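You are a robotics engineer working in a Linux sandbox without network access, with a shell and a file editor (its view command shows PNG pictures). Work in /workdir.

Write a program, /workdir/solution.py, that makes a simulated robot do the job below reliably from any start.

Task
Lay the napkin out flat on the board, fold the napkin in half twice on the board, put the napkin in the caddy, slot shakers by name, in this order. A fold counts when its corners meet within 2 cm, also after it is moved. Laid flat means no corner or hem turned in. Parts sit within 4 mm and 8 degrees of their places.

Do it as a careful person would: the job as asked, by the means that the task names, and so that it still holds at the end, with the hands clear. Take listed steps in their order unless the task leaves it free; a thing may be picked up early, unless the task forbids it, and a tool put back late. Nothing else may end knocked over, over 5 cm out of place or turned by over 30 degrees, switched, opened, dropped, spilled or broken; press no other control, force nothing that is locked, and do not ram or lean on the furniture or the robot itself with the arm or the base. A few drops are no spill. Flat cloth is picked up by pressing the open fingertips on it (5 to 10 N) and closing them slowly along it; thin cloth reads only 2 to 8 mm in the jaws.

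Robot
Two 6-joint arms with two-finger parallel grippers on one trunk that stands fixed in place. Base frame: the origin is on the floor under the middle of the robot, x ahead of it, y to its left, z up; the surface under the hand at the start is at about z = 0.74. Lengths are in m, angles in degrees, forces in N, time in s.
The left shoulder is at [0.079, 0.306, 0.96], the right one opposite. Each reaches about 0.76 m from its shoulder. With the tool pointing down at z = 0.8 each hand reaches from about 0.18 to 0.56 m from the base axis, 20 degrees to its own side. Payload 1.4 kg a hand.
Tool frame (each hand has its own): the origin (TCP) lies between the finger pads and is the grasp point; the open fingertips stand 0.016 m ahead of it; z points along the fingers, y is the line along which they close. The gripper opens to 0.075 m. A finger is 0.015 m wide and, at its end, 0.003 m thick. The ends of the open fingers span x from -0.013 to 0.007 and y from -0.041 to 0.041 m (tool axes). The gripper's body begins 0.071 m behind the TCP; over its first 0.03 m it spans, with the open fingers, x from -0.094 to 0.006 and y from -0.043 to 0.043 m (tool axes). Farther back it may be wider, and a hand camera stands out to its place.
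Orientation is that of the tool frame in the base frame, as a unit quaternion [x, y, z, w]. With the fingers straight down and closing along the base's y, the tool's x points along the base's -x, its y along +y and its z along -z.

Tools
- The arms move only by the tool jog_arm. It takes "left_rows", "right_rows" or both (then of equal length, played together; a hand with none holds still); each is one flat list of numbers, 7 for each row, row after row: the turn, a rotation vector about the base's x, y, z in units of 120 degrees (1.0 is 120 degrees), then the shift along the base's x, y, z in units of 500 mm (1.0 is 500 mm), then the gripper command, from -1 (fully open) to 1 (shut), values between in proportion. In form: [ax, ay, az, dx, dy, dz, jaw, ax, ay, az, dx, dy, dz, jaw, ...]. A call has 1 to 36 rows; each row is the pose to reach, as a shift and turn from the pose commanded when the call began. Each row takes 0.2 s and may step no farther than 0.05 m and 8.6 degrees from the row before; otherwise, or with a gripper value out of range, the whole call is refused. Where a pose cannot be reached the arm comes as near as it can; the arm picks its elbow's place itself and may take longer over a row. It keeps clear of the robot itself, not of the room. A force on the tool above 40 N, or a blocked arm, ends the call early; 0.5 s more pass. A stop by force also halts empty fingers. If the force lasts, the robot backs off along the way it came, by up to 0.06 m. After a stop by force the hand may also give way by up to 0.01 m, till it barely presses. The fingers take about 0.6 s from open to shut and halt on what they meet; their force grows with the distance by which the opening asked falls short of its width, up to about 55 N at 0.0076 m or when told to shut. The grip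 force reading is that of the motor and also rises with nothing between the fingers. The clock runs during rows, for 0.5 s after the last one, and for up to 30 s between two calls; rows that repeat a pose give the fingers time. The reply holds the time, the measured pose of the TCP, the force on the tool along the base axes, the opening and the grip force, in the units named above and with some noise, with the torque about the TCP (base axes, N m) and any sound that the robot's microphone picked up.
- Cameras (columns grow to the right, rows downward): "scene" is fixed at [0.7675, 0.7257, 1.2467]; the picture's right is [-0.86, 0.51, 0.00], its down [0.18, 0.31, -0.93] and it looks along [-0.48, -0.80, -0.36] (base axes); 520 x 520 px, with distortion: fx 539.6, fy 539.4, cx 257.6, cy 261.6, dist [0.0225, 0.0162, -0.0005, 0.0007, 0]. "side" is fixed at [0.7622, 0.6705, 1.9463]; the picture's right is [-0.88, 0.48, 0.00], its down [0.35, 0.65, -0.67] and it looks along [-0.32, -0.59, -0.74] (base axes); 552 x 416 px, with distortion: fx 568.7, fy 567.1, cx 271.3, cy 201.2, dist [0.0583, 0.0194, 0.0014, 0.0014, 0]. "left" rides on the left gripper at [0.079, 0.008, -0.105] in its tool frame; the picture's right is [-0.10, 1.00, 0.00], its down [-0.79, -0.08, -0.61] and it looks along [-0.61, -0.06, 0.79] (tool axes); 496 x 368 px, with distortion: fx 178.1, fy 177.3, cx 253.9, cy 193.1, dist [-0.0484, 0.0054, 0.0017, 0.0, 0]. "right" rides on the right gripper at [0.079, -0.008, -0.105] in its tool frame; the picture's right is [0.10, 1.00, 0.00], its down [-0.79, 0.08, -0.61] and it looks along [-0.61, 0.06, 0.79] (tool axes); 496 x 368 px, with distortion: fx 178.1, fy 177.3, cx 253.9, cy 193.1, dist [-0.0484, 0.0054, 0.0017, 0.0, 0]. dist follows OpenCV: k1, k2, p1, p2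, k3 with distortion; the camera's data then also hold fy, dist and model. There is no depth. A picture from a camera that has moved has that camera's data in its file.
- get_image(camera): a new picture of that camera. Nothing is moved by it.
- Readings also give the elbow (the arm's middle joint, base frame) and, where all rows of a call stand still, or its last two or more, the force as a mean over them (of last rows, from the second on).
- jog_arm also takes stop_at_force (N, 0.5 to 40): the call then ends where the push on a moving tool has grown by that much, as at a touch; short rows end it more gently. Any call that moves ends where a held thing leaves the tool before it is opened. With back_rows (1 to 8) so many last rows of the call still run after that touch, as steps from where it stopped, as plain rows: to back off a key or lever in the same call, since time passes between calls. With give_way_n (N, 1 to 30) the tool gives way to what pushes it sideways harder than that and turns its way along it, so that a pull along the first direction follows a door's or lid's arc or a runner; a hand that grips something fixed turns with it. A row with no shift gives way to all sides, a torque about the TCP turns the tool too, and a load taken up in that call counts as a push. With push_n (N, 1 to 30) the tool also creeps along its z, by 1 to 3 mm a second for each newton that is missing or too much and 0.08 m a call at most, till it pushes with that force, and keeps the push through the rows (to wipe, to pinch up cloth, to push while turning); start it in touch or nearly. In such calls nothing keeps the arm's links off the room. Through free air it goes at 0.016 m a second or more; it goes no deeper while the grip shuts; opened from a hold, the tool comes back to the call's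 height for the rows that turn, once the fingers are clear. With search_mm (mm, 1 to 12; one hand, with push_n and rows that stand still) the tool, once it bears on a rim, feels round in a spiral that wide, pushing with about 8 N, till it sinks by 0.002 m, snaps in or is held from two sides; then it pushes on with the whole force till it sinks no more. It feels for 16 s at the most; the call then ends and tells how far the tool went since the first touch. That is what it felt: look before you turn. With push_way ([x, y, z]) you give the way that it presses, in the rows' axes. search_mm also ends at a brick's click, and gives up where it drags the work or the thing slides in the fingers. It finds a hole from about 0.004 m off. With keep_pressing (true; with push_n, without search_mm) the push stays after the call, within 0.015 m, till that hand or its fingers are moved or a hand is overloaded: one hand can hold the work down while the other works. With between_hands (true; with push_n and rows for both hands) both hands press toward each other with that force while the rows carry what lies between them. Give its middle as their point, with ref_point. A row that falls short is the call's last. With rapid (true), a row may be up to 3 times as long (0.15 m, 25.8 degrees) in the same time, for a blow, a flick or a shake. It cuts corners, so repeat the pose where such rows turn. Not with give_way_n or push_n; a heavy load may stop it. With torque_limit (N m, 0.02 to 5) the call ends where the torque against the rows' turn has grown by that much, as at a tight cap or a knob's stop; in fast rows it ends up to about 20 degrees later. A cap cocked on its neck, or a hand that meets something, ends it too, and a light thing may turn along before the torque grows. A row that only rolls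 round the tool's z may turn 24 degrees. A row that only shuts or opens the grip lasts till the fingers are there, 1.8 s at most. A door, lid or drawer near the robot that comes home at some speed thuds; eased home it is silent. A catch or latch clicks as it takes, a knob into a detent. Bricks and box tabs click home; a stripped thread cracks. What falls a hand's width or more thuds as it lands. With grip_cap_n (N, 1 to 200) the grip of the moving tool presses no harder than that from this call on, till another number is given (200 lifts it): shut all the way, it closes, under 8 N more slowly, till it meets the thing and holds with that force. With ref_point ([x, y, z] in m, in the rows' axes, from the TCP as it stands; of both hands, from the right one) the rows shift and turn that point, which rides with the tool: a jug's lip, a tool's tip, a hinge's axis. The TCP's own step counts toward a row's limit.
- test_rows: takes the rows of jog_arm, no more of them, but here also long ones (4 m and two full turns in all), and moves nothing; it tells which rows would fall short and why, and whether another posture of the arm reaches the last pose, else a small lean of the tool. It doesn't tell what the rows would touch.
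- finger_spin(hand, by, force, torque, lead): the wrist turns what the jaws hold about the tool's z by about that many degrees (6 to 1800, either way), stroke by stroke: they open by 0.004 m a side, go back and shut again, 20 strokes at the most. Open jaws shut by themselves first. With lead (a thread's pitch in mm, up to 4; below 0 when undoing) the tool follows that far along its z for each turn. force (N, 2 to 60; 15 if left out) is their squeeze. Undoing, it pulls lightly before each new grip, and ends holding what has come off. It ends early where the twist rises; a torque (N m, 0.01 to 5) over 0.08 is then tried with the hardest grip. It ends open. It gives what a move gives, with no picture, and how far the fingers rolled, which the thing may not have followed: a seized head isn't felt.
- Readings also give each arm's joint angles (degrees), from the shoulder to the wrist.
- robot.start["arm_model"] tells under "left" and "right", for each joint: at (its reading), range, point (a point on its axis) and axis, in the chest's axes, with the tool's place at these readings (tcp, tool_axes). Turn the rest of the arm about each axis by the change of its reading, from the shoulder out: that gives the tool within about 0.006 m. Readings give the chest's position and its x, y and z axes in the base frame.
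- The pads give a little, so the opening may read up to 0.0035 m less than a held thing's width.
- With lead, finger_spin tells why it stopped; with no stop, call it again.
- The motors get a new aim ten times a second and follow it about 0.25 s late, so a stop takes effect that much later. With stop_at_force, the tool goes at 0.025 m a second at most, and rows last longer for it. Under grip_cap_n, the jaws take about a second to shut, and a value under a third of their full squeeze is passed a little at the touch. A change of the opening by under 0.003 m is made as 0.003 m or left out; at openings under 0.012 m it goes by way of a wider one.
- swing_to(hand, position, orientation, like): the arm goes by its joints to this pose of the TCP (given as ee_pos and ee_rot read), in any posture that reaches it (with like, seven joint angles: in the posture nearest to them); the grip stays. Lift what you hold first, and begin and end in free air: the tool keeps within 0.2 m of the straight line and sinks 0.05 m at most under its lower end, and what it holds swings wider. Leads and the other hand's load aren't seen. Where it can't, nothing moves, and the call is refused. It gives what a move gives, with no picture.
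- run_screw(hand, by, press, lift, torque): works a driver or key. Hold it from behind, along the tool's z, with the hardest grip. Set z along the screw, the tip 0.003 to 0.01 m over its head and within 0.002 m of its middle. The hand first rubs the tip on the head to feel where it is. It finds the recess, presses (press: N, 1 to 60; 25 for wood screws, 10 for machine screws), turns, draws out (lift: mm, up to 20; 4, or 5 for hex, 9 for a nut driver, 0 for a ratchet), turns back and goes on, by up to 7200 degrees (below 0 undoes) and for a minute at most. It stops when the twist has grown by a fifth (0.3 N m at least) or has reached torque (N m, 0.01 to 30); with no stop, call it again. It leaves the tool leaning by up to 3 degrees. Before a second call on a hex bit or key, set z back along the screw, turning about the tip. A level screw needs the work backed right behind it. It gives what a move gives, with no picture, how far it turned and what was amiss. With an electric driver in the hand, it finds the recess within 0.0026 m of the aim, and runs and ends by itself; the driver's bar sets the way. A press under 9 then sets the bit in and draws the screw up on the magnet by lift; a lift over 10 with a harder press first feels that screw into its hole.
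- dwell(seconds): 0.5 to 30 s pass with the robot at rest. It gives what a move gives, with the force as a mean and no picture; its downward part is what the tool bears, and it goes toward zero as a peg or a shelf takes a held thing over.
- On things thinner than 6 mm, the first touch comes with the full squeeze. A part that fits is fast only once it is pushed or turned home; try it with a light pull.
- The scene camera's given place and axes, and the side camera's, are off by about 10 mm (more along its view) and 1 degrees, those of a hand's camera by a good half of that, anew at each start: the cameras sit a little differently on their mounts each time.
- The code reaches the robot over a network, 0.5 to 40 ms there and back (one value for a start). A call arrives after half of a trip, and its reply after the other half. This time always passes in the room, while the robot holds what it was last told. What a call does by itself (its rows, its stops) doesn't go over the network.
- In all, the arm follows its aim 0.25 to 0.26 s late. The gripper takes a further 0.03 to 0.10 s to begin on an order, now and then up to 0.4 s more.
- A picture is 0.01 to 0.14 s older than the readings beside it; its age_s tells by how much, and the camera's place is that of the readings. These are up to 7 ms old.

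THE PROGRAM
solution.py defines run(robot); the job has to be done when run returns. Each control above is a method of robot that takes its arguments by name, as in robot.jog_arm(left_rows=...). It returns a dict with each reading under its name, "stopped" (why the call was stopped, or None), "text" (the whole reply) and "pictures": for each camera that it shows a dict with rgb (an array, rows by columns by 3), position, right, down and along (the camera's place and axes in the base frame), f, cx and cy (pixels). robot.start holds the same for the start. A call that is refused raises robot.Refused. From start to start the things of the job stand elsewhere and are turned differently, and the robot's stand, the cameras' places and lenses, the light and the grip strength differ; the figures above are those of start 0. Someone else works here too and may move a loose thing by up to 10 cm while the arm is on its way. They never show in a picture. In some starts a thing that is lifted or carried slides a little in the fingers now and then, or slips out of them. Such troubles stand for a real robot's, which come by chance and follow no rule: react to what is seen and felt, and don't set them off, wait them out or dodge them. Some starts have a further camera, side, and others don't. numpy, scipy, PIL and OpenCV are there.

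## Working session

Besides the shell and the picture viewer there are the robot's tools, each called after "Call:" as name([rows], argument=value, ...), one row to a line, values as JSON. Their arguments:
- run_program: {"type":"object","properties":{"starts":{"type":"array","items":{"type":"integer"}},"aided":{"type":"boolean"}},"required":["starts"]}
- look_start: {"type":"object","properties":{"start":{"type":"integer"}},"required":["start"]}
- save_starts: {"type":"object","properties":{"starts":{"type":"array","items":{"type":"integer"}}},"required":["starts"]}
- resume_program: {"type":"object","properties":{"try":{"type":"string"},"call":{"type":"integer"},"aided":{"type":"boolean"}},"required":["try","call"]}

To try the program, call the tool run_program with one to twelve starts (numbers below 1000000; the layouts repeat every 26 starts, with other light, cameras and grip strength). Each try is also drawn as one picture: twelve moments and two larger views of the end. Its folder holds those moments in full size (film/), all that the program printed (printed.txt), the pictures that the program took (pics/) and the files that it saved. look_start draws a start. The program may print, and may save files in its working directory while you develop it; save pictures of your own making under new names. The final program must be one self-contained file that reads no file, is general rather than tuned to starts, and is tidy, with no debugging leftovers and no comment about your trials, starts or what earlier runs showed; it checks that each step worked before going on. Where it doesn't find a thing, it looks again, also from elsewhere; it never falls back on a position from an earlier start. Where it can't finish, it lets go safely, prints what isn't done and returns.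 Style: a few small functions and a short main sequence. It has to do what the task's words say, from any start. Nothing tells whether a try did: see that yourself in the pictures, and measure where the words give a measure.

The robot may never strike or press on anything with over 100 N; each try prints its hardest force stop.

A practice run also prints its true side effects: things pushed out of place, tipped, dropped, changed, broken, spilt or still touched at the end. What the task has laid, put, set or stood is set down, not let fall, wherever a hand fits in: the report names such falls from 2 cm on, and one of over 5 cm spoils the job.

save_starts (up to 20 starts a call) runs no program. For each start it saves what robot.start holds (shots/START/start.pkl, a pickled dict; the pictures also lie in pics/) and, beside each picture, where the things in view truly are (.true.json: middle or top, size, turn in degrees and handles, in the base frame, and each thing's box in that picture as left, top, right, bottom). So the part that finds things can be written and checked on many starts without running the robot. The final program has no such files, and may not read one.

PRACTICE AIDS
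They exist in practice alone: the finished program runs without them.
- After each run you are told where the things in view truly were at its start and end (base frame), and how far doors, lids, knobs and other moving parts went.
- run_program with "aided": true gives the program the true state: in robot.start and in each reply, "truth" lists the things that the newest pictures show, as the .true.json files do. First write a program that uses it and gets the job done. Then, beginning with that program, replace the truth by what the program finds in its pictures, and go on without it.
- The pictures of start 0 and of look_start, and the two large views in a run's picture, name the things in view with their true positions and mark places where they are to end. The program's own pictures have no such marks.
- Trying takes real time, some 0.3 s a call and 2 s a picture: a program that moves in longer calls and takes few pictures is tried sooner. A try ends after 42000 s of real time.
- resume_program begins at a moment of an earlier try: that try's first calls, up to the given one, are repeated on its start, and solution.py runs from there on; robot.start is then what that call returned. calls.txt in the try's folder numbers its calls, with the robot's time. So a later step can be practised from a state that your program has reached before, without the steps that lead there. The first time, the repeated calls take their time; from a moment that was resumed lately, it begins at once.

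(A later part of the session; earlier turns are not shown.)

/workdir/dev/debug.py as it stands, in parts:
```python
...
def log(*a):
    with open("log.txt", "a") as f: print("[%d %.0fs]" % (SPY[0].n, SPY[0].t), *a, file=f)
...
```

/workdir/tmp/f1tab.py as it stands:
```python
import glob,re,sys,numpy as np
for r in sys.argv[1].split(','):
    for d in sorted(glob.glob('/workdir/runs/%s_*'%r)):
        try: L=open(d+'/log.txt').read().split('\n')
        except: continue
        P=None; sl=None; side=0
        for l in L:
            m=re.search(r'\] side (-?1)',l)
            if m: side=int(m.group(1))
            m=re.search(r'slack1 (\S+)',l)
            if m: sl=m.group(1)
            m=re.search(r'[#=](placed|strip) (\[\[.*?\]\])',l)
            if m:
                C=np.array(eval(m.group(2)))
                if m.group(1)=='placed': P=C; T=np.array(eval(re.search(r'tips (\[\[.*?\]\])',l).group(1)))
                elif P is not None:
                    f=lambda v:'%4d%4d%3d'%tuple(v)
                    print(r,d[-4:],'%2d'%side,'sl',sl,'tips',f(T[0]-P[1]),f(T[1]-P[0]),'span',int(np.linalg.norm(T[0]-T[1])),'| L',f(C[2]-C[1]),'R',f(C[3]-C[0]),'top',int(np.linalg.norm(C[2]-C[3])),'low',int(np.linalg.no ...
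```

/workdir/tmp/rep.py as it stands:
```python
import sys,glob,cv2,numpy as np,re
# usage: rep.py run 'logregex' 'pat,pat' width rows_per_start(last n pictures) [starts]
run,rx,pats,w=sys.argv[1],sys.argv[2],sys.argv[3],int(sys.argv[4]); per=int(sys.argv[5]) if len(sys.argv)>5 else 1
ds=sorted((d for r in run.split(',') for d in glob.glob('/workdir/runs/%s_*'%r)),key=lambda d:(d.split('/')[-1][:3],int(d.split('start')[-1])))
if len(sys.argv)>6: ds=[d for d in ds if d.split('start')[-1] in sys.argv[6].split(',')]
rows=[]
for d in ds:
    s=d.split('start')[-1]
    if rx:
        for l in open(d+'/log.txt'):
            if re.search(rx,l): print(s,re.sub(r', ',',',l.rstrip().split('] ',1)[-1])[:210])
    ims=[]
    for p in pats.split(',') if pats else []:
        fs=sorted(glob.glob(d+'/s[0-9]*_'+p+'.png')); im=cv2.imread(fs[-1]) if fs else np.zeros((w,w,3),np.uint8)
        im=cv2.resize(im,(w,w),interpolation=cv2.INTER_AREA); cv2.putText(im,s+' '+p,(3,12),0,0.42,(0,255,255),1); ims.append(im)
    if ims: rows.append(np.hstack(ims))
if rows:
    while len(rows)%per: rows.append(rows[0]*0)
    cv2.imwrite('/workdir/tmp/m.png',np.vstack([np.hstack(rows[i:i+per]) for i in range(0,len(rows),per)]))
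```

Call:
run_program(starts=[3328,3329,3331,3332,3333,3334,3335,3337,3340,3341,3342,3350], aided=true)

```text
start 3328: the program ran to its end; ended at 751 s after 589 calls; force stops 0; side effects: none; picture: runs/124_start3328/film.png
truly, at the start (base frame, m): napkin middle [0.439, -0.191, 0.775], its own corners [[0.583, -0.25, 0.775], [0.532, -0.058, 0.763], [0.321, -0.192, 0.763], [0.35, -0.325, 0.763]], 45% lying open; board top [0.41, -0.222, 0.762], turned -89.0 degrees; caddy top [0.353, -0.57, 0.746], turned -90.0 degrees; cheese shaker middle [0.553, 0.094, 0.778], turned 83.0 degrees; chili shaker middle [0.3, 0.094, 0.788], turned 155.0 degrees; basil shaker middle [0.451, 0.136, 0.788], turned 156.0 degrees; garlic shaker middle [0.352, 0.026, 0.788], turned -140.0 degrees; fennel shaker middle [0.382, 0.163, 0.788], turned 89.0 degrees; board middle [0.41, -0.222, 0.751], turned -89.0 degrees; shaker stand middle [0.356, 0.102, 0.753], turned -83.0 degrees; caddy middle [0.389, -0.57, 0.755], turned -90.0 degrees
truly, at the end (base frame, m): napkin middle [0.347, -0.568, 0.75], its own corners [[0.377, -0.47, 0.747], [0.362, -0.481, 0.759], [0.37, -0.453, 0.751], [0.364, -0.479, 0.748]], 28% lying open; board top [0.41, -0.222, 0.762], turned -89.0 degrees; caddy top [0.353, -0.57, 0.746], turned -90.0 degrees; cheese shaker middle [0.553, 0.094, 0.778], turned 83.0 degrees; chili shaker middle [0.525, -0.522, 0.784], turned 44.0 degrees; basil shaker middle [0.526, -0.57, 0.784], turned 47.0 degrees; garlic shaker middle [0.525, -0.619, 0.784], turned 111.0 degrees; fennel shaker middle [0.525, -0.668, 0.784], turned -73.0 degrees; caddy middle [0.389, -0.57, 0.755], turned -90.0 degrees; board middle [0.41, -0.222, 0.751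], turned -89.0 degrees
truly, parts that move: second light switch rocker turns from -7 (shut) to 7 (open) degrees: 7 at the start, 7 to 7 on the way, 7 at the end

start 3329: the program ran to its end; ended at 807 s after 612 calls; force stops 0; side effects: none; picture: runs/124_start3329/film.png
truly, at the start (base frame, m): napkin middle [0.496, -0.012, 0.775], its own corners [[0.64, -0.062, 0.776], [0.584, 0.123, 0.763], [0.383, -0.027, 0.764], [0.418, -0.154, 0.763]], 43% lying open; board top [0.502, -0.015, 0.762], turned -91.0 degrees; caddy top [0.453, -0.37, 0.746], turned -90.0 degrees; cheese shaker middle [0.559, 0.274, 0.788], turned -91.0 degrees; chili shaker middle [0.401, 0.349, 0.788], turned -55.0 degrees; basil shaker middle [0.656, 0.322, 0.778], turned 171.0 degrees; garlic shaker middle [0.388, 0.241, 0.788], turned -71.0 degrees; fennel shaker middle [0.476, 0.354, 0.788], turned 112.0 degrees; board middle [0.502, -0.015, 0.751], turned -91.0 degrees; shaker stand middle [0.47, 0.316, 0.753], turned -91.0 degrees; caddy middle [0.489, -0.37, 0.755], turned -90.0 degrees
truly, at the end (base frame, m): napkin middle [0.468, -0.379, 0.751], its own corners [[0.486, -0.273, 0.747], [0.481, -0.299, 0.762], [0.489, -0.276, 0.757], [0.486, -0.28, 0.748]], 26% lying open; board top [0.502, -0.015, 0.762], turned -91.0 degrees; caddy top [0.453, -0.37, 0.746], turned -90.0 degrees; cheese shaker middle [0.625, -0.272, 0.784], turned -142.0 degrees; chili shaker middle [0.625, -0.32, 0.784], turned -179.0 degrees; basil shaker middle [0.624, -0.369, 0.784], turned 47.0 degrees; garlic shaker middle [0.624, -0.418, 0.784], turned 170.0 degrees; fennel shaker middle [0.625, -0.468, 0.784], turned -12.0 degrees; caddy middle [0.489, -0.37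, 0.755], turned -90.0 degrees; shaker stand middle [0.47, 0.316, 0.753], turned -91.0 degrees

start 3331: the program ran to its end; ended at 647 s after 505 calls; force stops 0; side effects: none; picture: runs/124_start3331/film.png
truly, at the start (base frame, m): napkin middle [0.457, -0.03, 0.777], its own corners [[0.617, -0.03, 0.776], [0.494, 0.124, 0.763], [0.33, -0.081, 0.767], [0.425, -0.174, 0.763]], 41% lying open; board top [0.463, -0.058, 0.762], turned -92.0 degrees; caddy top [0.403, -0.42, 0.746], turned -90.0 degrees; cheese shaker middle [0.551, 0.263, 0.788], turned -9.0 degrees; chili shaker middle [0.356, 0.306, 0.788], turned -79.0 degrees; basil shaker middle [0.509, 0.315, 0.788], turned 32.0 degrees; garlic shaker middle [0.33, 0.196, 0.788], turned 52.0 degrees; fennel shaker middle [0.422, 0.328, 0.788], turned -25.0 degrees; board middle [0.463, -0.058, 0.751], turned -92.0 degrees; shaker stand middle [0.432, 0.283, 0.753], turned -79.0 degrees; caddy middle [0.439, -0.42, 0.755], turned -90.0 degrees
truly, at the end (base frame, m): napkin middle [0.395, -0.433, 0.751], its own corners [[0.436, -0.349, 0.747], [0.413, -0.347, 0.75], [0.416, -0.314, 0.75], [0.454, -0.357, 0.747]], 30% lying open; board top [0.463, -0.058, 0.762], turned -92.0 degrees; caddy top [0.403, -0.42, 0.746], turned -90.0 degrees; cheese shaker middle [0.574, -0.323, 0.784], turned -159.0 degrees; chili shaker middle [0.575, -0.371, 0.784], turned 140.0 degrees; basil shaker middle [0.575, -0.42, 0.784], turned -113.0 degrees; garlic shaker middle [0.575, -0.47, 0.784], turned -76.0 degrees; fennel shaker middle [0.575, -0.518, 0.784], turned -156.0 degrees; caddy middle [0.439, -0.42, 0.755], turned -90.0 degrees; shaker stand middle [0.432, 0.283, 0.753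], turned -79.0 degrees

start 3332: the program ran to its end; ended at 788 s after 643 calls; force stops 0; side effects: none; picture: runs/124_start3332/film.png
truly, at the start (base frame, m): napkin middle [0.365, -0.224, 0.775], its own corners [[0.518, -0.252, 0.773], [0.435, -0.075, 0.763], [0.254, -0.25, 0.763], [0.313, -0.376, 0.763]], 46% lying open; board top [0.344, -0.209, 0.762], turned -91.0 degrees; caddy top [0.303, -0.57, 0.746], turned -90.0 degrees; cheese shaker middle [0.442, 0.068, 0.788], turned 44.0 degrees; chili shaker middle [0.285, 0.179, 0.788], turned 83.0 degrees; basil shaker middle [0.425, 0.147, 0.788], turned -63.0 degrees; garlic shaker middle [0.279, 0.035, 0.788], turned -126.0 degrees; fennel shaker middle [0.365, 0.092, 0.788], turned -17.0 degrees; board middle [0.344, -0.209, 0.751], turned -91.0 degrees; shaker stand middle [0.334, 0.11, 0.753], turned -90.0 degrees; caddy middle [0.339, -0.57, 0.755], turned -90.0 degrees
truly, at the end (base frame, m): napkin middle [0.305, -0.582, 0.75], its own corners [[0.341, -0.482, 0.747], [0.341, -0.497, 0.756], [0.344, -0.485, 0.757], [0.331, -0.489, 0.748]], 27% lying open; board top [0.344, -0.209, 0.762], turned -91.0 degrees; caddy top [0.303, -0.57, 0.746], turned -90.0 degrees; cheese shaker middle [0.475, -0.473, 0.784], turned -68.0 degrees; chili shaker middle [0.474, -0.521, 0.784], turned -38.0 degrees; basil shaker middle [0.475, -0.571, 0.784], turned 171.0 degrees; garlic shaker middle [0.475, -0.619, 0.784], turned 140.0 degrees; fennel shaker middle [0.476, -0.669, 0.784], turned -126.0 degrees; caddy middle [0.339, -0.57, 0.755], turned -90.0 degrees; board middle [0.344, -0.209, 0.751], turned -91.0 degrees

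start 3333: the program ran to its end; ended at 691 s after 541 calls; force stops 0; side effects: none; picture: runs/124_start3333/film.png
truly, at the start (base frame, m): napkin middle [0.366, 0.384, 0.776], its own corners [[0.508, 0.328, 0.775], [0.465, 0.517, 0.763], [0.239, 0.374, 0.763], [0.28, 0.25, 0.763]], 43% lying open; board top [0.359, 0.344, 0.762], turned -87.0 degrees; caddy top [0.303, -0.02, 0.746], turned -90.0 degrees; cheese shaker middle [0.437, 0.629, 0.788], turned -135.0 degrees; chili shaker middle [0.246, 0.72, 0.788], turned -86.0 degrees; basil shaker middle [0.443, 0.71, 0.788], turned 69.0 degrees; garlic shaker middle [0.234, 0.647, 0.788], turned -176.0 degrees; fennel shaker middle [0.312, 0.719, 0.788], turned 149.0 degrees; caddy middle [0.339, -0.02, 0.755], turned -90.0 degrees; shaker stand middle [0.344, 0.686, 0.753], turned -86.0 degrees; board middle [0.359, 0.344, 0.751], turned -87.0 degrees
truly, at the end (base frame, m): napkin middle [0.276, -0.026, 0.751], its own corners [[0.348, 0.042, 0.756], [0.339, 0.078, 0.747], [0.332, 0.071, 0.754], [0.264, -0.027, 0.748]], 26% lying open; board top [0.359, 0.344, 0.762], turned -87.0 degrees; caddy top [0.303, -0.02, 0.746], turned -90.0 degrees; cheese shaker middle [0.475, 0.076, 0.784], turned 125.0 degrees; chili shaker middle [0.475, 0.028, 0.784], turned 144.0 degrees; basil shaker middle [0.475, -0.021, 0.784], turned -32.0 degrees; garlic shaker middle [0.475, -0.071, 0.784], turned 62.0 degrees; fennel shaker middle [0.473, -0.119, 0.784], turned 82.0 degrees; board middle [0.359, 0.344, 0.751], turned -87.0 degrees; shaker stand middle [0.344, 0.686, 0.753], turned -86.0 degrees

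start 3334: the program ran to its end; ended at 743 s after 656 calls; force stops 0; side effects: none; picture: runs/124_start3334/film.png
truly, at the start (base frame, m): napkin middle [0.531, -0.107, 0.776], its own corners [[0.679, -0.158, 0.776], [0.619, 0.028, 0.763], [0.41, -0.119, 0.763], [0.446, -0.243, 0.763]], 44% lying open; board top [0.514, -0.116, 0.762], turned -89.0 degrees; caddy top [0.453, -0.47, 0.746], turned -90.0 degrees; cheese shaker middle [0.52, 0.219, 0.788], turned 86.0 degrees; chili shaker middle [0.365, 0.276, 0.788], turned -92.0 degrees; basil shaker middle [0.622, 0.268, 0.778], turned 176.0 degrees; garlic shaker middle [0.371, 0.168, 0.788], turned 78.0 degrees; fennel shaker middle [0.433, 0.243, 0.788], turned -12.0 degrees; board middle [0.514, -0.116, 0.751], turned -89.0 degrees; shaker stand middle [0.459, 0.234, 0.753], turned -92.0 degrees; caddy middle [0.489, -0.47, 0.755], turned -90.0 degrees
truly, at the end (base frame, m): napkin middle [0.443, -0.49, 0.752], its own corners [[0.417, -0.383, 0.747], [0.468, -0.394, 0.754], [0.386, -0.58, 0.757], [0.426, -0.394, 0.756]], 30% lying open; board top [0.514, -0.116, 0.762], turned -89.0 degrees; caddy top [0.452, -0.47, 0.746], turned -90.0 degrees; cheese shaker middle [0.52, 0.219, 0.788], turned 86.0 degrees; chili shaker middle [0.625, -0.422, 0.784], turned 178.0 degrees; basil shaker middle [0.618, 0.294, 0.778], turned -164.0 degrees; garlic shaker middle [0.623, -0.518, 0.784], turned -22.0 degrees; fennel shaker middle [0.434, 0.243, 0.788], turned -12.0 degrees; caddy middle [0.489, -0.47, 0.755], turned -90.0 degrees; shaker stand middle [0.458, 0.234, 0.753], turned -91.0 degrees

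start 3335: the program ran to its end; ended at 704 s after 541 calls; force stops 0; side effects: none; picture: runs/124_start3335/film.png
truly, at the start (base frame, m): napkin middle [0.411, 0.032, 0.775], its own corners [[0.547, -0.046, 0.777], [0.526, 0.146, 0.763], [0.293, 0.043, 0.763], [0.308, -0.086, 0.763]], 43% lying open; board top [0.409, -0.005, 0.762], turned -90.0 degrees; caddy top [0.353, -0.37, 0.746], turned -90.0 degrees; cheese shaker middle [0.482, 0.283, 0.788], turned 172.0 degrees; chili shaker middle [0.281, 0.364, 0.788], turned -1.0 degrees; basil shaker middle [0.501, 0.371, 0.788], turned 93.0 degrees; garlic shaker middle [0.351, 0.264, 0.788], turned 51.0 degrees; fennel shaker middle [0.422, 0.321, 0.788], turned 15.0 degrees; board middle [0.409, -0.005, 0.751], turned -90.0 degrees; shaker stand middle [0.411, 0.341, 0.753], turned -86.0 degrees; caddy middle [0.389, -0.37, 0.755], turned -90.0 degrees
truly, at the end (base frame, m): napkin middle [0.336, -0.372, 0.75], its own corners [[0.362, -0.268, 0.747], [0.351, -0.276, 0.759], [0.353, -0.263, 0.757], [0.353, -0.279, 0.748]], 26% lying open; board top [0.409, -0.005, 0.762], turned -90.0 degrees; caddy top [0.353, -0.37, 0.746], turned -90.0 degrees; cheese shaker middle [0.525, -0.273, 0.784], turned 30.0 degrees; chili shaker middle [0.525, -0.321, 0.784], turned -162.0 degrees; basil shaker middle [0.526, -0.37, 0.784], turned -72.0 degrees; garlic shaker middle [0.525, -0.419, 0.784], turned -110.0 degrees; fennel shaker middle [0.525, -0.467, 0.784], turned -141.0 degrees; caddy middle [0.389, -0.37, 0.755], turned -90.0 degrees; shaker stand middle [0.411, 0.341, 0.753], turned -86.0 degrees

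start 3337: the program ran to its end; ended at 738 s after 567 calls; force stops 0; side effects: none; picture: runs/124_start3337/film.png
truly, at the start (base frame, m): napkin middle [0.436, 0.174, 0.776], its own corners [[0.573, 0.097, 0.774], [0.563, 0.211, 0.793], [0.315, 0.196, 0.763], [0.329, 0.057, 0.763]], 40% lying open; board top [0.441, 0.137, 0.762], turned -90.0 degrees; caddy top [0.403, -0.22, 0.746], turned -90.0 degrees; cheese shaker middle [0.464, 0.389, 0.788], turned -164.0 degrees; chili shaker middle [0.338, 0.529, 0.788], turned 32.0 degrees; basil shaker middle [0.505, 0.513, 0.788], turned -115.0 degrees; garlic shaker middle [0.311, 0.392, 0.788], turned -165.0 degrees; fennel shaker middle [0.425, 0.504, 0.788], turned -175.0 degrees; board middle [0.441, 0.137, 0.751], turned -90.0 degrees; shaker stand middle [0.405, 0.459, 0.753], turned -91.0 degrees; caddy middle [0.439, -0.22, 0.755], turned -90.0 degrees
truly, at the end (base frame, m): napkin middle [0.39, -0.226, 0.75], its own corners [[0.376, -0.12, 0.757], [0.383, -0.122, 0.75], [0.381, -0.132, 0.748], [0.405, -0.116, 0.747]], 26% lying open; board top [0.441, 0.137, 0.762], turned -90.0 degrees; caddy top [0.403, -0.22, 0.746], turned -90.0 degrees; cheese shaker middle [0.575, -0.122, 0.784], turned 68.0 degrees; chili shaker middle [0.575, -0.172, 0.784], turned -51.0 degrees; basil shaker middle [0.575, -0.221, 0.784], turned 164.0 degrees; garlic shaker middle [0.575, -0.269, 0.784], turned 136.0 degrees; fennel shaker middle [0.575, -0.318, 0.784], turned 14.0 degrees; shaker stand middle [0.405, 0.459, 0.753], turned -91.0 degrees; caddy middle [0.439, -0.22, 0.755], turned -90.0 degrees

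start 3340: the program ran to its end; ended at 662 s after 532 calls; force stops 0; side effects: none; picture: runs/124_start3340/film.png
truly, at the start (base frame, m): napkin middle [0.54, -0.223, 0.775], its own corners [[0.684, -0.269, 0.776], [0.621, -0.086, 0.763], [0.422, -0.236, 0.763], [0.463, -0.364, 0.763]], 44% lying open; board top [0.509, -0.205, 0.762], turned -90.0 degrees; caddy top [0.453, -0.57, 0.746], turned -90.0 degrees; cheese shaker middle [0.634, 0.085, 0.788], turned 60.0 degrees; chili shaker middle [0.331, 0.137, 0.778], turned -65.0 degrees; basil shaker middle [0.643, 0.159, 0.788], turned -4.0 degrees; garlic shaker middle [0.459, 0.07, 0.788], turned 27.0 degrees; fennel shaker middle [0.48, 0.173, 0.788], turned 136.0 degrees; board middle [0.509, -0.205, 0.751], turned -90.0 degrees; shaker stand middle [0.537, 0.142, 0.753], turned -86.0 degrees
truly, at the end (base frame, m): napkin middle [0.466, -0.581, 0.75], its own corners [[0.482, -0.467, 0.747], [0.464, -0.489, 0.76], [0.474, -0.482, 0.754], [0.469, -0.477, 0.754]], 25% lying open; board top [0.509, -0.205, 0.762], turned -90.0 degrees; caddy top [0.452, -0.57, 0.746], turned -90.0 degrees; cheese shaker middle [0.623, -0.473, 0.784], turned -35.0 degrees; chili shaker middle [0.623, -0.521, 0.784], turned -141.0 degrees; basil shaker middle [0.625, -0.571, 0.784], turned -114.0 degrees; garlic shaker middle [0.623, -0.618, 0.784], turned -68.0 degrees; fennel shaker middle [0.625, -0.669, 0.784], turned 22.0 degrees; caddy middle [0.489, -0.57, 0.755], turned -90.0 degrees

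start 3341: the program ran to its end; ended at 567 s after 460 calls; force stops 0; side effects: none; picture: runs/124_start3341/film.png
truly, at the start (base frame, m): napkin middle [0.485, -0.249, 0.775], its own corners [[0.631, -0.287, 0.775], [0.559, -0.107, 0.763], [0.364, -0.266, 0.763], [0.414, -0.396, 0.763]], 45% lying open; board top [0.44, -0.26, 0.762], turned -90.0 degrees; caddy top [0.403, -0.62, 0.746], turned -90.0 degrees; cheese shaker middle [0.613, 0.032, 0.778], turned -3.0 degrees; chili shaker middle [0.294, 0.038, 0.788], turned -175.0 degrees; basil shaker middle [0.501, 0.108, 0.788], turned -110.0 degrees; garlic shaker middle [0.396, 0.016, 0.788], turned -109.0 degrees; fennel shaker middle [0.419, 0.124, 0.788], turned -2.0 degrees; board middle [0.44, -0.26, 0.751], turned -90.0 degrees; shaker stand middle [0.421, 0.095, 0.753], turned -81.0 degrees
truly, at the end (base frame, m): napkin middle [0.419, -0.628, 0.751], its own corners [[0.426, -0.517, 0.747], [0.422, -0.552, 0.758], [0.381, -0.638, 0.748], [0.401, -0.532, 0.747]], 26% lying open; board top [0.44, -0.26, 0.762], turned -90.0 degrees; caddy top [0.403, -0.62, 0.746], turned -90.0 degrees; cheese shaker middle [0.575, -0.521, 0.784], turned -92.0 degrees; chili shaker middle [0.574, -0.571, 0.784], turned 86.0 degrees; basil shaker middle [0.575, -0.62, 0.784], turned 142.0 degrees; garlic shaker middle [0.575, -0.67, 0.784], turned 170.0 degrees; fennel shaker middle [0.573, -0.719, 0.784], turned -115.0 degrees; caddy middle [0.439, -0.62, 0.755], turned -90.0 degrees; board middle [0.44, -0.26, 0.751], turned -90.0 degrees

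start 3342: the program ran to its end; ended at 782 s after 650 calls; force stops 0; side effects: none; picture: runs/124_start3342/film.png
truly, at the start (base frame, m): napkin middle [0.396, 0.222, 0.775], its own corners [[0.543, 0.162, 0.776], [0.494, 0.35, 0.763], [0.271, 0.222, 0.763], [0.297, 0.1, 0.763]], 44% lying open; board top [0.402, 0.197, 0.762], turned -89.0 degrees; caddy top [0.353, -0.17, 0.746], turned -90.0 degrees; cheese shaker middle [0.458, 0.458, 0.788], turned -66.0 degrees; chili shaker middle [0.266, 0.518, 0.788], turned 17.0 degrees; basil shaker middle [0.473, 0.543, 0.788], turned -91.0 degrees; garlic shaker middle [0.326, 0.467, 0.788], turned -91.0 degrees; fennel shaker middle [0.408, 0.574, 0.788], turned -41.0 degrees; board middle [0.402, 0.197, 0.751], turned -89.0 degrees; caddy middle [0.389, -0.17, 0.755], turned -90.0 degrees; shaker stand middle [0.397, 0.505, 0.753], turned -91.0 degrees
truly, at the end (base frame, m): napkin middle [0.35, -0.179, 0.75], its own corners [[0.377, -0.079, 0.761], [0.37, -0.083, 0.747], [0.367, -0.092, 0.748], [0.376, -0.081, 0.756]], 27% lying open; board top [0.402, 0.197, 0.762], turned -89.0 degrees; caddy top [0.353, -0.17, 0.746], turned -90.0 degrees; cheese shaker middle [0.524, -0.074, 0.784], turned -112.0 degrees; chili shaker middle [0.526, -0.122, 0.784], turned -51.0 degrees; basil shaker middle [0.523, -0.17, 0.784], turned -171.0 degrees; garlic shaker middle [0.524, -0.22, 0.784], turned -151.0 degrees; fennel shaker middle [0.525, -0.268, 0.784], turned 138.0 degrees; shaker stand middle [0.397, 0.505, 0.753], turned -91.0 degrees; board middle [0.402, 0.197, 0.751], turned -89.0 degrees; caddy middle [0.389, -0.171, 0.755], turned -90.0 degrees

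start 3350: the program ran to its end; ended at 661 s after 525 calls; force stops 0; side effects: none; picture: runs/124_start3350/film.png
truly, at the start (base frame, m): napkin middle [0.46, -0.122, 0.775], its own corners [[0.611, -0.167, 0.776], [0.546, 0.018, 0.763], [0.326, -0.133, 0.763], [0.382, -0.263, 0.763]], 44% lying open; board top [0.457, -0.111, 0.762], turned -88.0 degrees; caddy top [0.403, -0.47, 0.746], turned -90.0 degrees; cheese shaker middle [0.534, 0.148, 0.788], turned -69.0 degrees; chili shaker middle [0.409, 0.229, 0.788], turned -87.0 degrees; basil shaker middle [0.555, 0.252, 0.788], turned 16.0 degrees; garlic shaker middle [0.277, 0.186, 0.778], turned 125.0 degrees; fennel shaker middle [0.472, 0.225, 0.788], turned -28.0 degrees; board middle [0.457, -0.111, 0.751], turned -88.0 degrees; shaker stand middle [0.446, 0.201, 0.753], turned -89.0 degrees
truly, at the end (base frame, m): napkin middle [0.405, -0.482, 0.751], its own corners [[0.431, -0.386, 0.747], [0.423, -0.394, 0.76], [0.422, -0.375, 0.763], [0.432, -0.397, 0.747]], 28% lying open; board top [0.457, -0.111, 0.762], turned -88.0 degrees; caddy top [0.403, -0.47, 0.746], turned -90.0 degrees; cheese shaker middle [0.575, -0.372, 0.784], turned 151.0 degrees; chili shaker middle [0.576, -0.421, 0.784], turned 137.0 degrees; basil shaker middle [0.575, -0.471, 0.784], turned -130.0 degrees; garlic shaker middle [0.573, -0.519, 0.784], turned 20.0 degrees; fennel shaker middle [0.575, -0.568, 0.784], turned -163.0 degrees; caddy middle [0.439, -0.47, 0.755], turned -90.0 degrees; shaker stand middle [0.446, 0.201, 0.753], turned -89.0 degrees
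```

```bash
cd /workdir; python3 tmp/f1tab.py 124 | cut -c1-200; python3 tmp/f2tab.py 124 2>/dev/null| cut -c1-200; for d in runs/124_*; do echo "== ${d: -4} $(grep -E 'clock' $d/log.txt | sed 's/clock //' | tr '\n' ' ')"; grep -E "^\[.*(=square|=again|=caddy|=end|=swiv|TROUBLE|Error|UNFIN|STOPPED)" $d/log.txt | sed -E 's/\[\[.*\]\] pairs .*\]\] //' | tr '\n' ';' | cut -c1-400; echo; done
```

```text
124 3328 -1 sl 12 tips   25 -23 12   14  15 12 span 278 | L   -2 -17  0 R   18   1 15 top 302 low 318 | mvL  -24   7 mvR    2 -15 C1    3   1 C0   -2  -1
124 3329 -1 sl 12 tips   26 -22 12   11  17 12 span 278 | L    2  -6  1 R    8   5  1 top 305 low 316 | mvL  -13  12 mvR   -8 -15 C1   11  -4 C0   -5  -3
124 3331 -1 sl 9 tips   25 -15 11   10  21 10 span 280 | L    3   2  0 R   -8  10  1 top 309 low 317 | mvL  -13  14 mvR  -23 -15 C1    9  -3 C0   -5  -4
124 3332 -1 sl 11 tips   25 -22 10   16  19 13 span 279 | L    6  -7  5 R   11   5  1 top 308 low 320 | mvL  -16  13 mvR   -9 -16 C1    3  -2 C0   -4  -2
124 3333  1 sl -2 tips   23 -12 11   18  15 13 span 292 | L   -3  -2  8 R    8  28  9 top 290 low 320 | mvL  -19   8 mvR  -14  10 C1    7  -2 C0   -4  -3
124 3334 -1 sl 8 tips    1  -3 17   12  18 11 span 282 | L   31 -17  0 R    6  11  8 top 286 low 307 | mvL   23 -11 mvR   -7  -7 C1   -7   3 C0   -1   0
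124 3335 -1 sl 6 tips   24 -17 12   21  15 12 span 287 | L   10  -7  4 R   16   6  1 top 302 low 315 | mvL   -9   6 mvR   -8  -9 C1    5  -4 C0   -3   0
124 3337  1 sl 8 tips   28 -17 11   17  20 12 span 283 | L    8  -6  5 R   18   7  9 top 308 low 320 | mvL  -16  10 mvR   -4 -14 C1    4  -1 C0   -5  -1
124 3340 -1 sl 10 tips   22 -25 10   14  14 11 span 280 | L    8 -25  1 R   22  -2 11 top 297 low 321 | mvL  -34  24 mvR   -5   4 C1  -20  24 C0  -13  20
124 3341 -1 sl 9 tips   20 -17  8   22  12 11 span 284 | L   12 -28  1 R   27  -3  0 top 296 low 321 | mvL  -27  15 mvR  -10   3 C1  -19  26 C0  -15  18
124 3342  1 sl 11 tips   19 -17 11   25  20 12 span 280 | L    4  -5  2 R    7   7  1 top 305 low 317 | mvL   -8   8 mvR  -24 -16 C1    7  -4 C0   -6  -3
124 3350 -1 sl 10 tips   24 -21 11   17  18 12 span 280 | L   11 -10  1 R   10  10  1 top 298 low 318 | mvL  -16  13 mvR  -11  -5 C1   -3   2 C0   -4   3
124 3328 -1 base   18   1 15 flipend   -2 -17  0 | held  -10 -11  9 low  -17   9  7 | fin base   15  -2  1 in-out  -24 -17  5 out   21   4 12 sp 29
124 3329 -1 base    8   5  1 flipend    2  -6  1 | held   -4  -3  9 low   -8   1  8 | fin base    2   5  1 in-out  -24 -14 -6 out   17  14 16 sp 28
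124 3331 -1 base   -8  10  1 flipend    3   2  0 | held    3   3 -1 low    4  -3  0 | fin base  -13  14  0 in-out    8 -32 -8 out   25   8 22 sp 61
124 3332 -1 base   11   5  1 flipend    6  -7  5 | held   -1  -1  0 low   -1   0  0 | fin base   11   4  1 in-out   -9 -12  2 out    6  17  9 sp 20
124 3334  1 base   31  17  0 flipend    6 -11  8 | held    5 -14  9 low    4 -16 11 | fin base  202   2  2 in-out    7 -13  9 out    2  51 -7 sp 206
124 3335 -1 base   16   6  1 flipend   10  -7  4 | held    8   8  6 low    5 -10  6 | fin base   13   4  1 in-out  -11 -11 -2 out   13   0 14 sp 21
124 3337  1 base    8   6  5 flipend   18  -7  9 | held    3   3 10 low   -4  -3  9 | fin base    6   7  1 in-out   -2 -16-10 out    3  17 18 sp 24
124 3340 -1 base   23  -1 10 flipend    8 -25  1 | held   -7  -7  7 low  -12   9  6 | fin base   19  -1  9 in-out  -15  -2 -6 out   32   6 18 sp 37
124 3342  1 base    4   6  2 flipend   12  -8  1 | held    1   0  4 low   -3  -1  3 | fin base    4   7  1 in-out   -1   4 -5 out    1  -3 15 sp 17
124 3350 -1 base   10  10  1 flipend   11 -10  1 | held    1   2 -1 low    3  -1 -1 | fin base    7   8  1 in-out  -16 -18  7 out   15   8 13 sp 27
-1 7 base x mean 7.7 sd 9.9 [-4.73  1.17  0.07  0.03  0.12] res 1.5
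-1 7 base y mean 4.6 sd 5.0 [ 6.82 -0.51  0.21  0.34 -0.05] res 0.3
-1 7 in-out x mean -13.0 sd 10.1 [11.67 -1.71 -2.72  1.86  0.17] res 5.1
-1 7 in-out y mean -15.1 sd 8.4 [-11.36   0.43  -1.93   1.06   0.44] res 2.1
== 3328 [0 0s] 00:21:18 1 [147 197s] 00:36:34 21 [212 270s] 00:47:01 28 [251 322s] 00:54:03 31 [588 751s] 01:10:14 75 
[212 270s] =square spread 29 open 0.27 top 22;[226 291s] =swivelled spread 31 open 0.28 top 19;[250 322s] =caddy spread 29 open 0.28 top 16;[372 458s] STOPPED stopped in row 4 (right hand): the held thing left the tool; the commanded pose is now the measured one;[440 551s] STOPPED stopped in row 4 (left hand): the held thing left the tool; the commanded pose is now the measured one;[585 744s] UNFI

== 3329 [0 0s] 00:21:20 1 [148 221s] 00:36:56 21 [212 291s] 00:47:10 29 [247 346s] 00:54:06 31 [611 806s] 01:10:57 85 
[212 291s] =square spread 28 open 0.28 top 30;[227 314s] =swivelled spread 28 open 0.28 top 23;[246 346s] =caddy spread 30 open 0.26 top 10;[322 430s] STOPPED stopped in row 4 (left hand): the held thing left the tool; the commanded pose is now the measured one;[357 470s] STOPPED stopped in row 3 (right hand): the held thing left the tool; the commanded pose is now the measured one;[389 533s] STOP

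== 3331 [0 0s] 00:22:23 1 [149 226s] 00:38:40 22 [208 290s] 00:48:35 30 [241 340s] 00:55:11 32 [504 647s] 01:06:58 60 
[208 290s] =square spread 61 open 0.25 top 35;[223 314s] =swivelled spread 62 open 0.25 top 35;[240 340s] =caddy spread 58 open 0.3 top 19;[262 364s] STOPPED stopped in row 4 (right hand): the held thing left the tool; the commanded pose is now the measured one;[430 565s] STOPPED stopped in row 4 (right hand): the held thing left the tool; the commanded pose is now the measured one;[505 647s] =end

== 3332 [0 0s] 00:21:18 1 [279 372s] 00:50:28 33 [343 443s] 00:58:31 39 [375 496s] 01:03:57 41 [642 788s] 01:16:20 70 
[343 443s] =square spread 20 open 0.27 top 26;[357 466s] =swivelled spread 20 open 0.27 top 18;[374 496s] =caddy spread 17 open 0.27 top 13;[643 788s] =end spread 17 open 0.27 top 13;

== 3333 [0 0s] 00:22:22 1 [222 307s] 00:44:45 29 [283 376s] 00:55:00 38 [347 466s] 01:03:03 41 [540 691s] 01:11:59 62 
[283 376s] =square spread 123 open 0.25 top 33;[311 411s] STOPPED stopped in row 2 (left hand): the held thing left the tool; the commanded pose is now the measured one;[320 427s] =caddy spread 124 open 0.25 top 35;[346 466s] =caddy spread 129 open 0.26 top 17;[541 691s] =end spread 129 open 0.26 top 17;

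== 3334 [0 0s] 00:21:19 1 [151 211s] 00:37:09 22 [248 315s] 00:52:59 32 [283 362s] 00:57:42 34 [655 743s] 01:12:02 84 
[248 315s] =square spread 206 open 0.3 top 27;[263 335s] =swivelled spread 205 open 0.3 top 26;[282 362s] =caddy spread 203 open 0.3 top 13;[653 739s] UNFINISHED shakers not in their slots: cheese, basil, fennel;[656 743s] =end spread 203 open 0.3 top 13;

== 3335 [0 0s] 00:22:20 1 [144 205s] 00:36:59 21 [203 270s] 00:45:27 28 [235 317s] 00:52:23 30 [540 704s] 01:06:51 66 
[203 270s] =square spread 21 open 0.27 top 22;[218 293s] =swivelled spread 21 open 0.27 top 19;[234 317s] =caddy spread 18 open 0.26 top 15;[326 422s] STOPPED stopped in row 6 (right hand): the held thing left the tool; the commanded pose is now the measured one;[541 704s] =end spread 18 open 0.26 top 15;

== 3337 [0 0s] 00:21:20 1 [161 228s] 00:37:43 23 [224 299s] 00:48:34 30 [259 347s] 00:54:44 33 [566 738s] 01:10:01 72 
[224 299s] =square spread 24 open 0.25 top 33;[239 318s] =swivelled spread 26 open 0.25 top 31;[258 347s] =caddy spread 30 open 0.26 top 12;[399 512s] STOPPED stopped in row 4 (right hand): the held thing left the tool; the commanded pose is now the measured one;[567 738s] =end spread 30 open 0.26 top 12;

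== 3340 [0 0s] 00:22:21 1 [149 213s] 00:37:31 22 [227 297s] 00:49:04 32 [262 348s] 00:55:37 35 [531 662s] 01:07:39 67 
[162 228s] =again spread 321 open 0.5 top 16;[227 297s] =square spread 37 open 0.25 top 34;[240 317s] =swivelled spread 35 open 0.25 top 35;[261 348s] =caddy spread 31 open 0.25 top 15;[532 662s] =end spread 31 open 0.25 top 15;

== 3341 [0 0s] 00:21:21 1 [99 138s] 00:32:26 17 [163 213s] 00:42:57 25 [197 263s] 00:49:19 27 [459 567s] 01:01:43 54 
[163 213s] =square spread 127 open 0.27 top 20;[177 236s] =swivelled spread 127 open 0.27 top 19;[196 263s] =caddy spread 129 open 0.26 top 8;[460 567s] =end spread 129 open 0.26 top 8;

== 3342 [0 0s] 00:22:22 1 [230 301s] 00:44:40 29 [318 402s] 00:57:28 37 [343 437s] 01:01:35 38 [649 782s] 01:14:59 77 
[252 326s] =again spread 310 open 0.5 top 15;[318 402s] =square spread 17 open 0.26 top 23;[342 437s] =caddy spread 20 open 0.27 top 10;[481 596s] STOPPED stopped in row 4 (right hand): the held thing left the tool; the commanded pose is now the measured one;[650 782s] =end spread 20 open 0.27 top 10;

== 3350 [0 0s] 00:22:21 1 [161 231s] 00:38:48 22 [227 303s] 00:49:41 30 [265 360s] 00:56:17 32 [524 661s] 01:07:37 58 
[227 303s] =square spread 27 open 0.28 top 24;[242 326s] =swivelled spread 27 open 0.28 top 23;[264 360s] =caddy spread 28 open 0.28 top 16;[525 661s] =end spread 28 open 0.28 top 16;
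```

```bash
cd /workdir; for s in 3328 3329 3331 3332 3335 3350 3337 3342; do python3 - $s <<'E'
import sys,re,numpy as np,glob
s=sys.argv[1]; L=open(f'/workdir/runs/124_start{s}/log.txt').read().split('\n')
i=max(k for k,l in enumerate(L) if '#freeE' in l); side=int([re.search(r'side (-?1)',l).group(1) for l in L if '] side' in l][0])
o=[0,3,2,1] if side==-1 else [1,2,3,0]; M=np.array([1,-side,1]); out=[]
for l in L[i:]:
    m=re.search(r'[#=](freeE|downA|pinned|smoothed|square) (\[\[.*?\]\])',l)
    if m:
        C=np.array(eval(m.group(2)))
        if m.group(1)=='freeE': O=C[o[0]]
        t=re.search(r'tips (\[\[.*?\]\])',l); T=(np.array(eval(t.group(1)))[int(side==-1)]-O)*M if t else np.zeros(3,int)
        f=lambda v:'%4d%4d%3d'%tuple(v)
        print(s,'%-9s'%m.group(1),'low',f((C[o[0]]-O)*M),'| base',f((C[o[1]]-O)*M),'| in',f((C[o[2]]-O)*M),'| out',f((C[o[3]]-O)*M),'| tip',f(T))
        if m.group(1)=='square': break
E
done; python3 tmp/rep.py 124 '' 'downA,ppinned,psmoothed,square' 330 1 3329,3331,3332,3350
```

```text
3328 freeE     low    0   0  0 | base   16   0  3 | in    6  19 26 | out   23  10 19 | tip   24  12 17
3328 downA     low   -8   3  0 | base    8   1  1 | in   13  30 29 | out   24  18 16 | tip   21  19 14
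3328 pinned    low   -8   3  0 | base    8   1  4 | in   13  30 20 | out   25  18  7 | tip   23  20  5
3328 smoothed  low   -5   5  0 | base   10   4  1 | in   12  37 15 | out   25  20  5 | tip   16  10  5
3328 square    low   -6   5  0 | base    9   3  1 | in   -9  -8 17 | out   15   9 12 | tip    0   0  0
3329 freeE     low    0   0  0 | base    3   5  1 | in   15  17 23 | out   22  16 15 | tip   15  16 20
3329 downA     low   -1  -2  0 | base    1   3  1 | in   19  18 20 | out   22  15  9 | tip   17  13 15
3329 pinned    low   -1  -2  0 | base    1   3  1 | in   18  18 13 | out   21  14  2 | tip   17  14  7
3329 smoothed  low    3   1  0 | base    5   6  1 | in    4   2 15 | out   25  17 12 | tip   10   8  5
3329 square    low    1   0  0 | base    3   5  1 | in   -6   0 10 | out   18  14 16 | tip    0   0  0
3331 freeE     low    0   0  0 | base  -14  14  0 | in   23  13 19 | out   19  16 19 | tip   19  17 18
3331 downA     low   -8   3  0 | base  -20  17  0 | in   21  17 13 | out   18  20 14 | tip   16  20 14
3331 pinned    low   -7   3  0 | base  -20  17  0 | in   21  17  4 | out   18  20  5 | tip   17  20  4
3331 smoothed  low   -3   9 -1 | base  -16  23  0 | in   29   0 19 | out   23  20 10 | tip   10  12  5
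3331 square    low   -3   9  0 | base  -16  23  0 | in   30 -15 14 | out   22  17 22 | tip    0   0  0
3332 freeE     low    0   0  0 | base   13   5  1 | in    7  20 17 | out    8  19 17 | tip   12  20 17
3332 downA     low    1  -2  0 | base   12   2  1 | in   12  25 16 | out   14  24 16 | tip   14  24 15
3332 pinned    low    1  -2  0 | base   11   2  1 | in   14  24 10 | out   15  23 10 | tip   16  23  9
3332 smoothed  low    2   1  0 | base   13   5  1 | in    4  14 16 | out   17  25  7 | tip   12  11  5
3332 square    low    2   0  0 | base   13   4  1 | in   -1   5 11 | out    8  17  9 | tip    0   0  0
3335 freeE     low    0   0  0 | base   13   4  1 | in   27   1 29 | out   22  11 23 | tip   24  13 20
3335 downA     low    0   0  0 | base   13   4  1 | in   27   1 29 | out   22  11 23 | tip   23  13 20
3335 pinned    low    0   0  0 | base   13   4  1 | in   27   1 29 | out   22  11 23 | tip   23  13 20
3335 smoothed  low    0   0  0 | base   13   4  1 | in    2 -11 12 | out   13   0 14 | tip   12   7 13
3335 square    low    0   0  0 | base   13   4  1 | in    2 -11 12 | out   13   0 14 | tip    0   0  0
3350 freeE     low    0   0  0 | base    8   8  1 | in   26   9 14 | out   23  10 15 | tip   22   9 18
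3350 downA     low   -5  -1  0 | base    3   7  1 | in   23  12 10 | out   21  14 12 | tip   20  14 14
3350 pinned    low   -6  -2  0 | base    4   7  4 | in   25  14  5 | out   23  15  7 | tip   22  15  8
3350 smoothed  low   -3   1  0 | base    5   9  1 | in    8   0 27 | out   17  16 10 | tip   14   8  5
3350 square    low   -3   1  0 | base    4   9  1 | in   -4  -9 20 | out   12   9 13 | tip    0   0  0
3337 freeE     low    0   0  0 | base    7   7  1 | in   13  16 33 | out   18  19 24 | tip   22  16 20
3337 downA     low   -2  -2  0 | base    5   4  0 | in   22  16 28 | out   21  17 17 | tip   21  12 13
3337 pinned    low   -2  -2  0 | base    5   4  0 | in   26  17 21 | out   25  17 10 | tip   26  13  6
3337 smoothed  low    2   1  0 | base    9   7  1 | in   21  11 24 | out   29  17 12 | tip   16   8  5
3337 square    low    1   1  0 | base    7   8  1 | in    2   2  8 | out    4  18 18 | tip    0   0  0
3342 freeE     low    0   0  0 | base    5   6  1 | in   11  13 23 | out   14  13 20 | tip   17  14 17
3342 downA     low   -1   1  0 | base    3   7  1 | in   17  23 22 | out   18  22 17 | tip   17  20 14
3342 pinned    low   -1   1  0 | base    3   7  1 | in   21  24 17 | out   22  23 12 | tip   21  22  9
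3342 smoothed  low    0   4  0 | base    4  11  1 | in    3  16 11 | out   17  20 18 | tip   13  10  5
3342 square    low    0   3  0 | base    4  10  1 | in    0   4 10 | out    1   0 15 | tip    0   0  0
```

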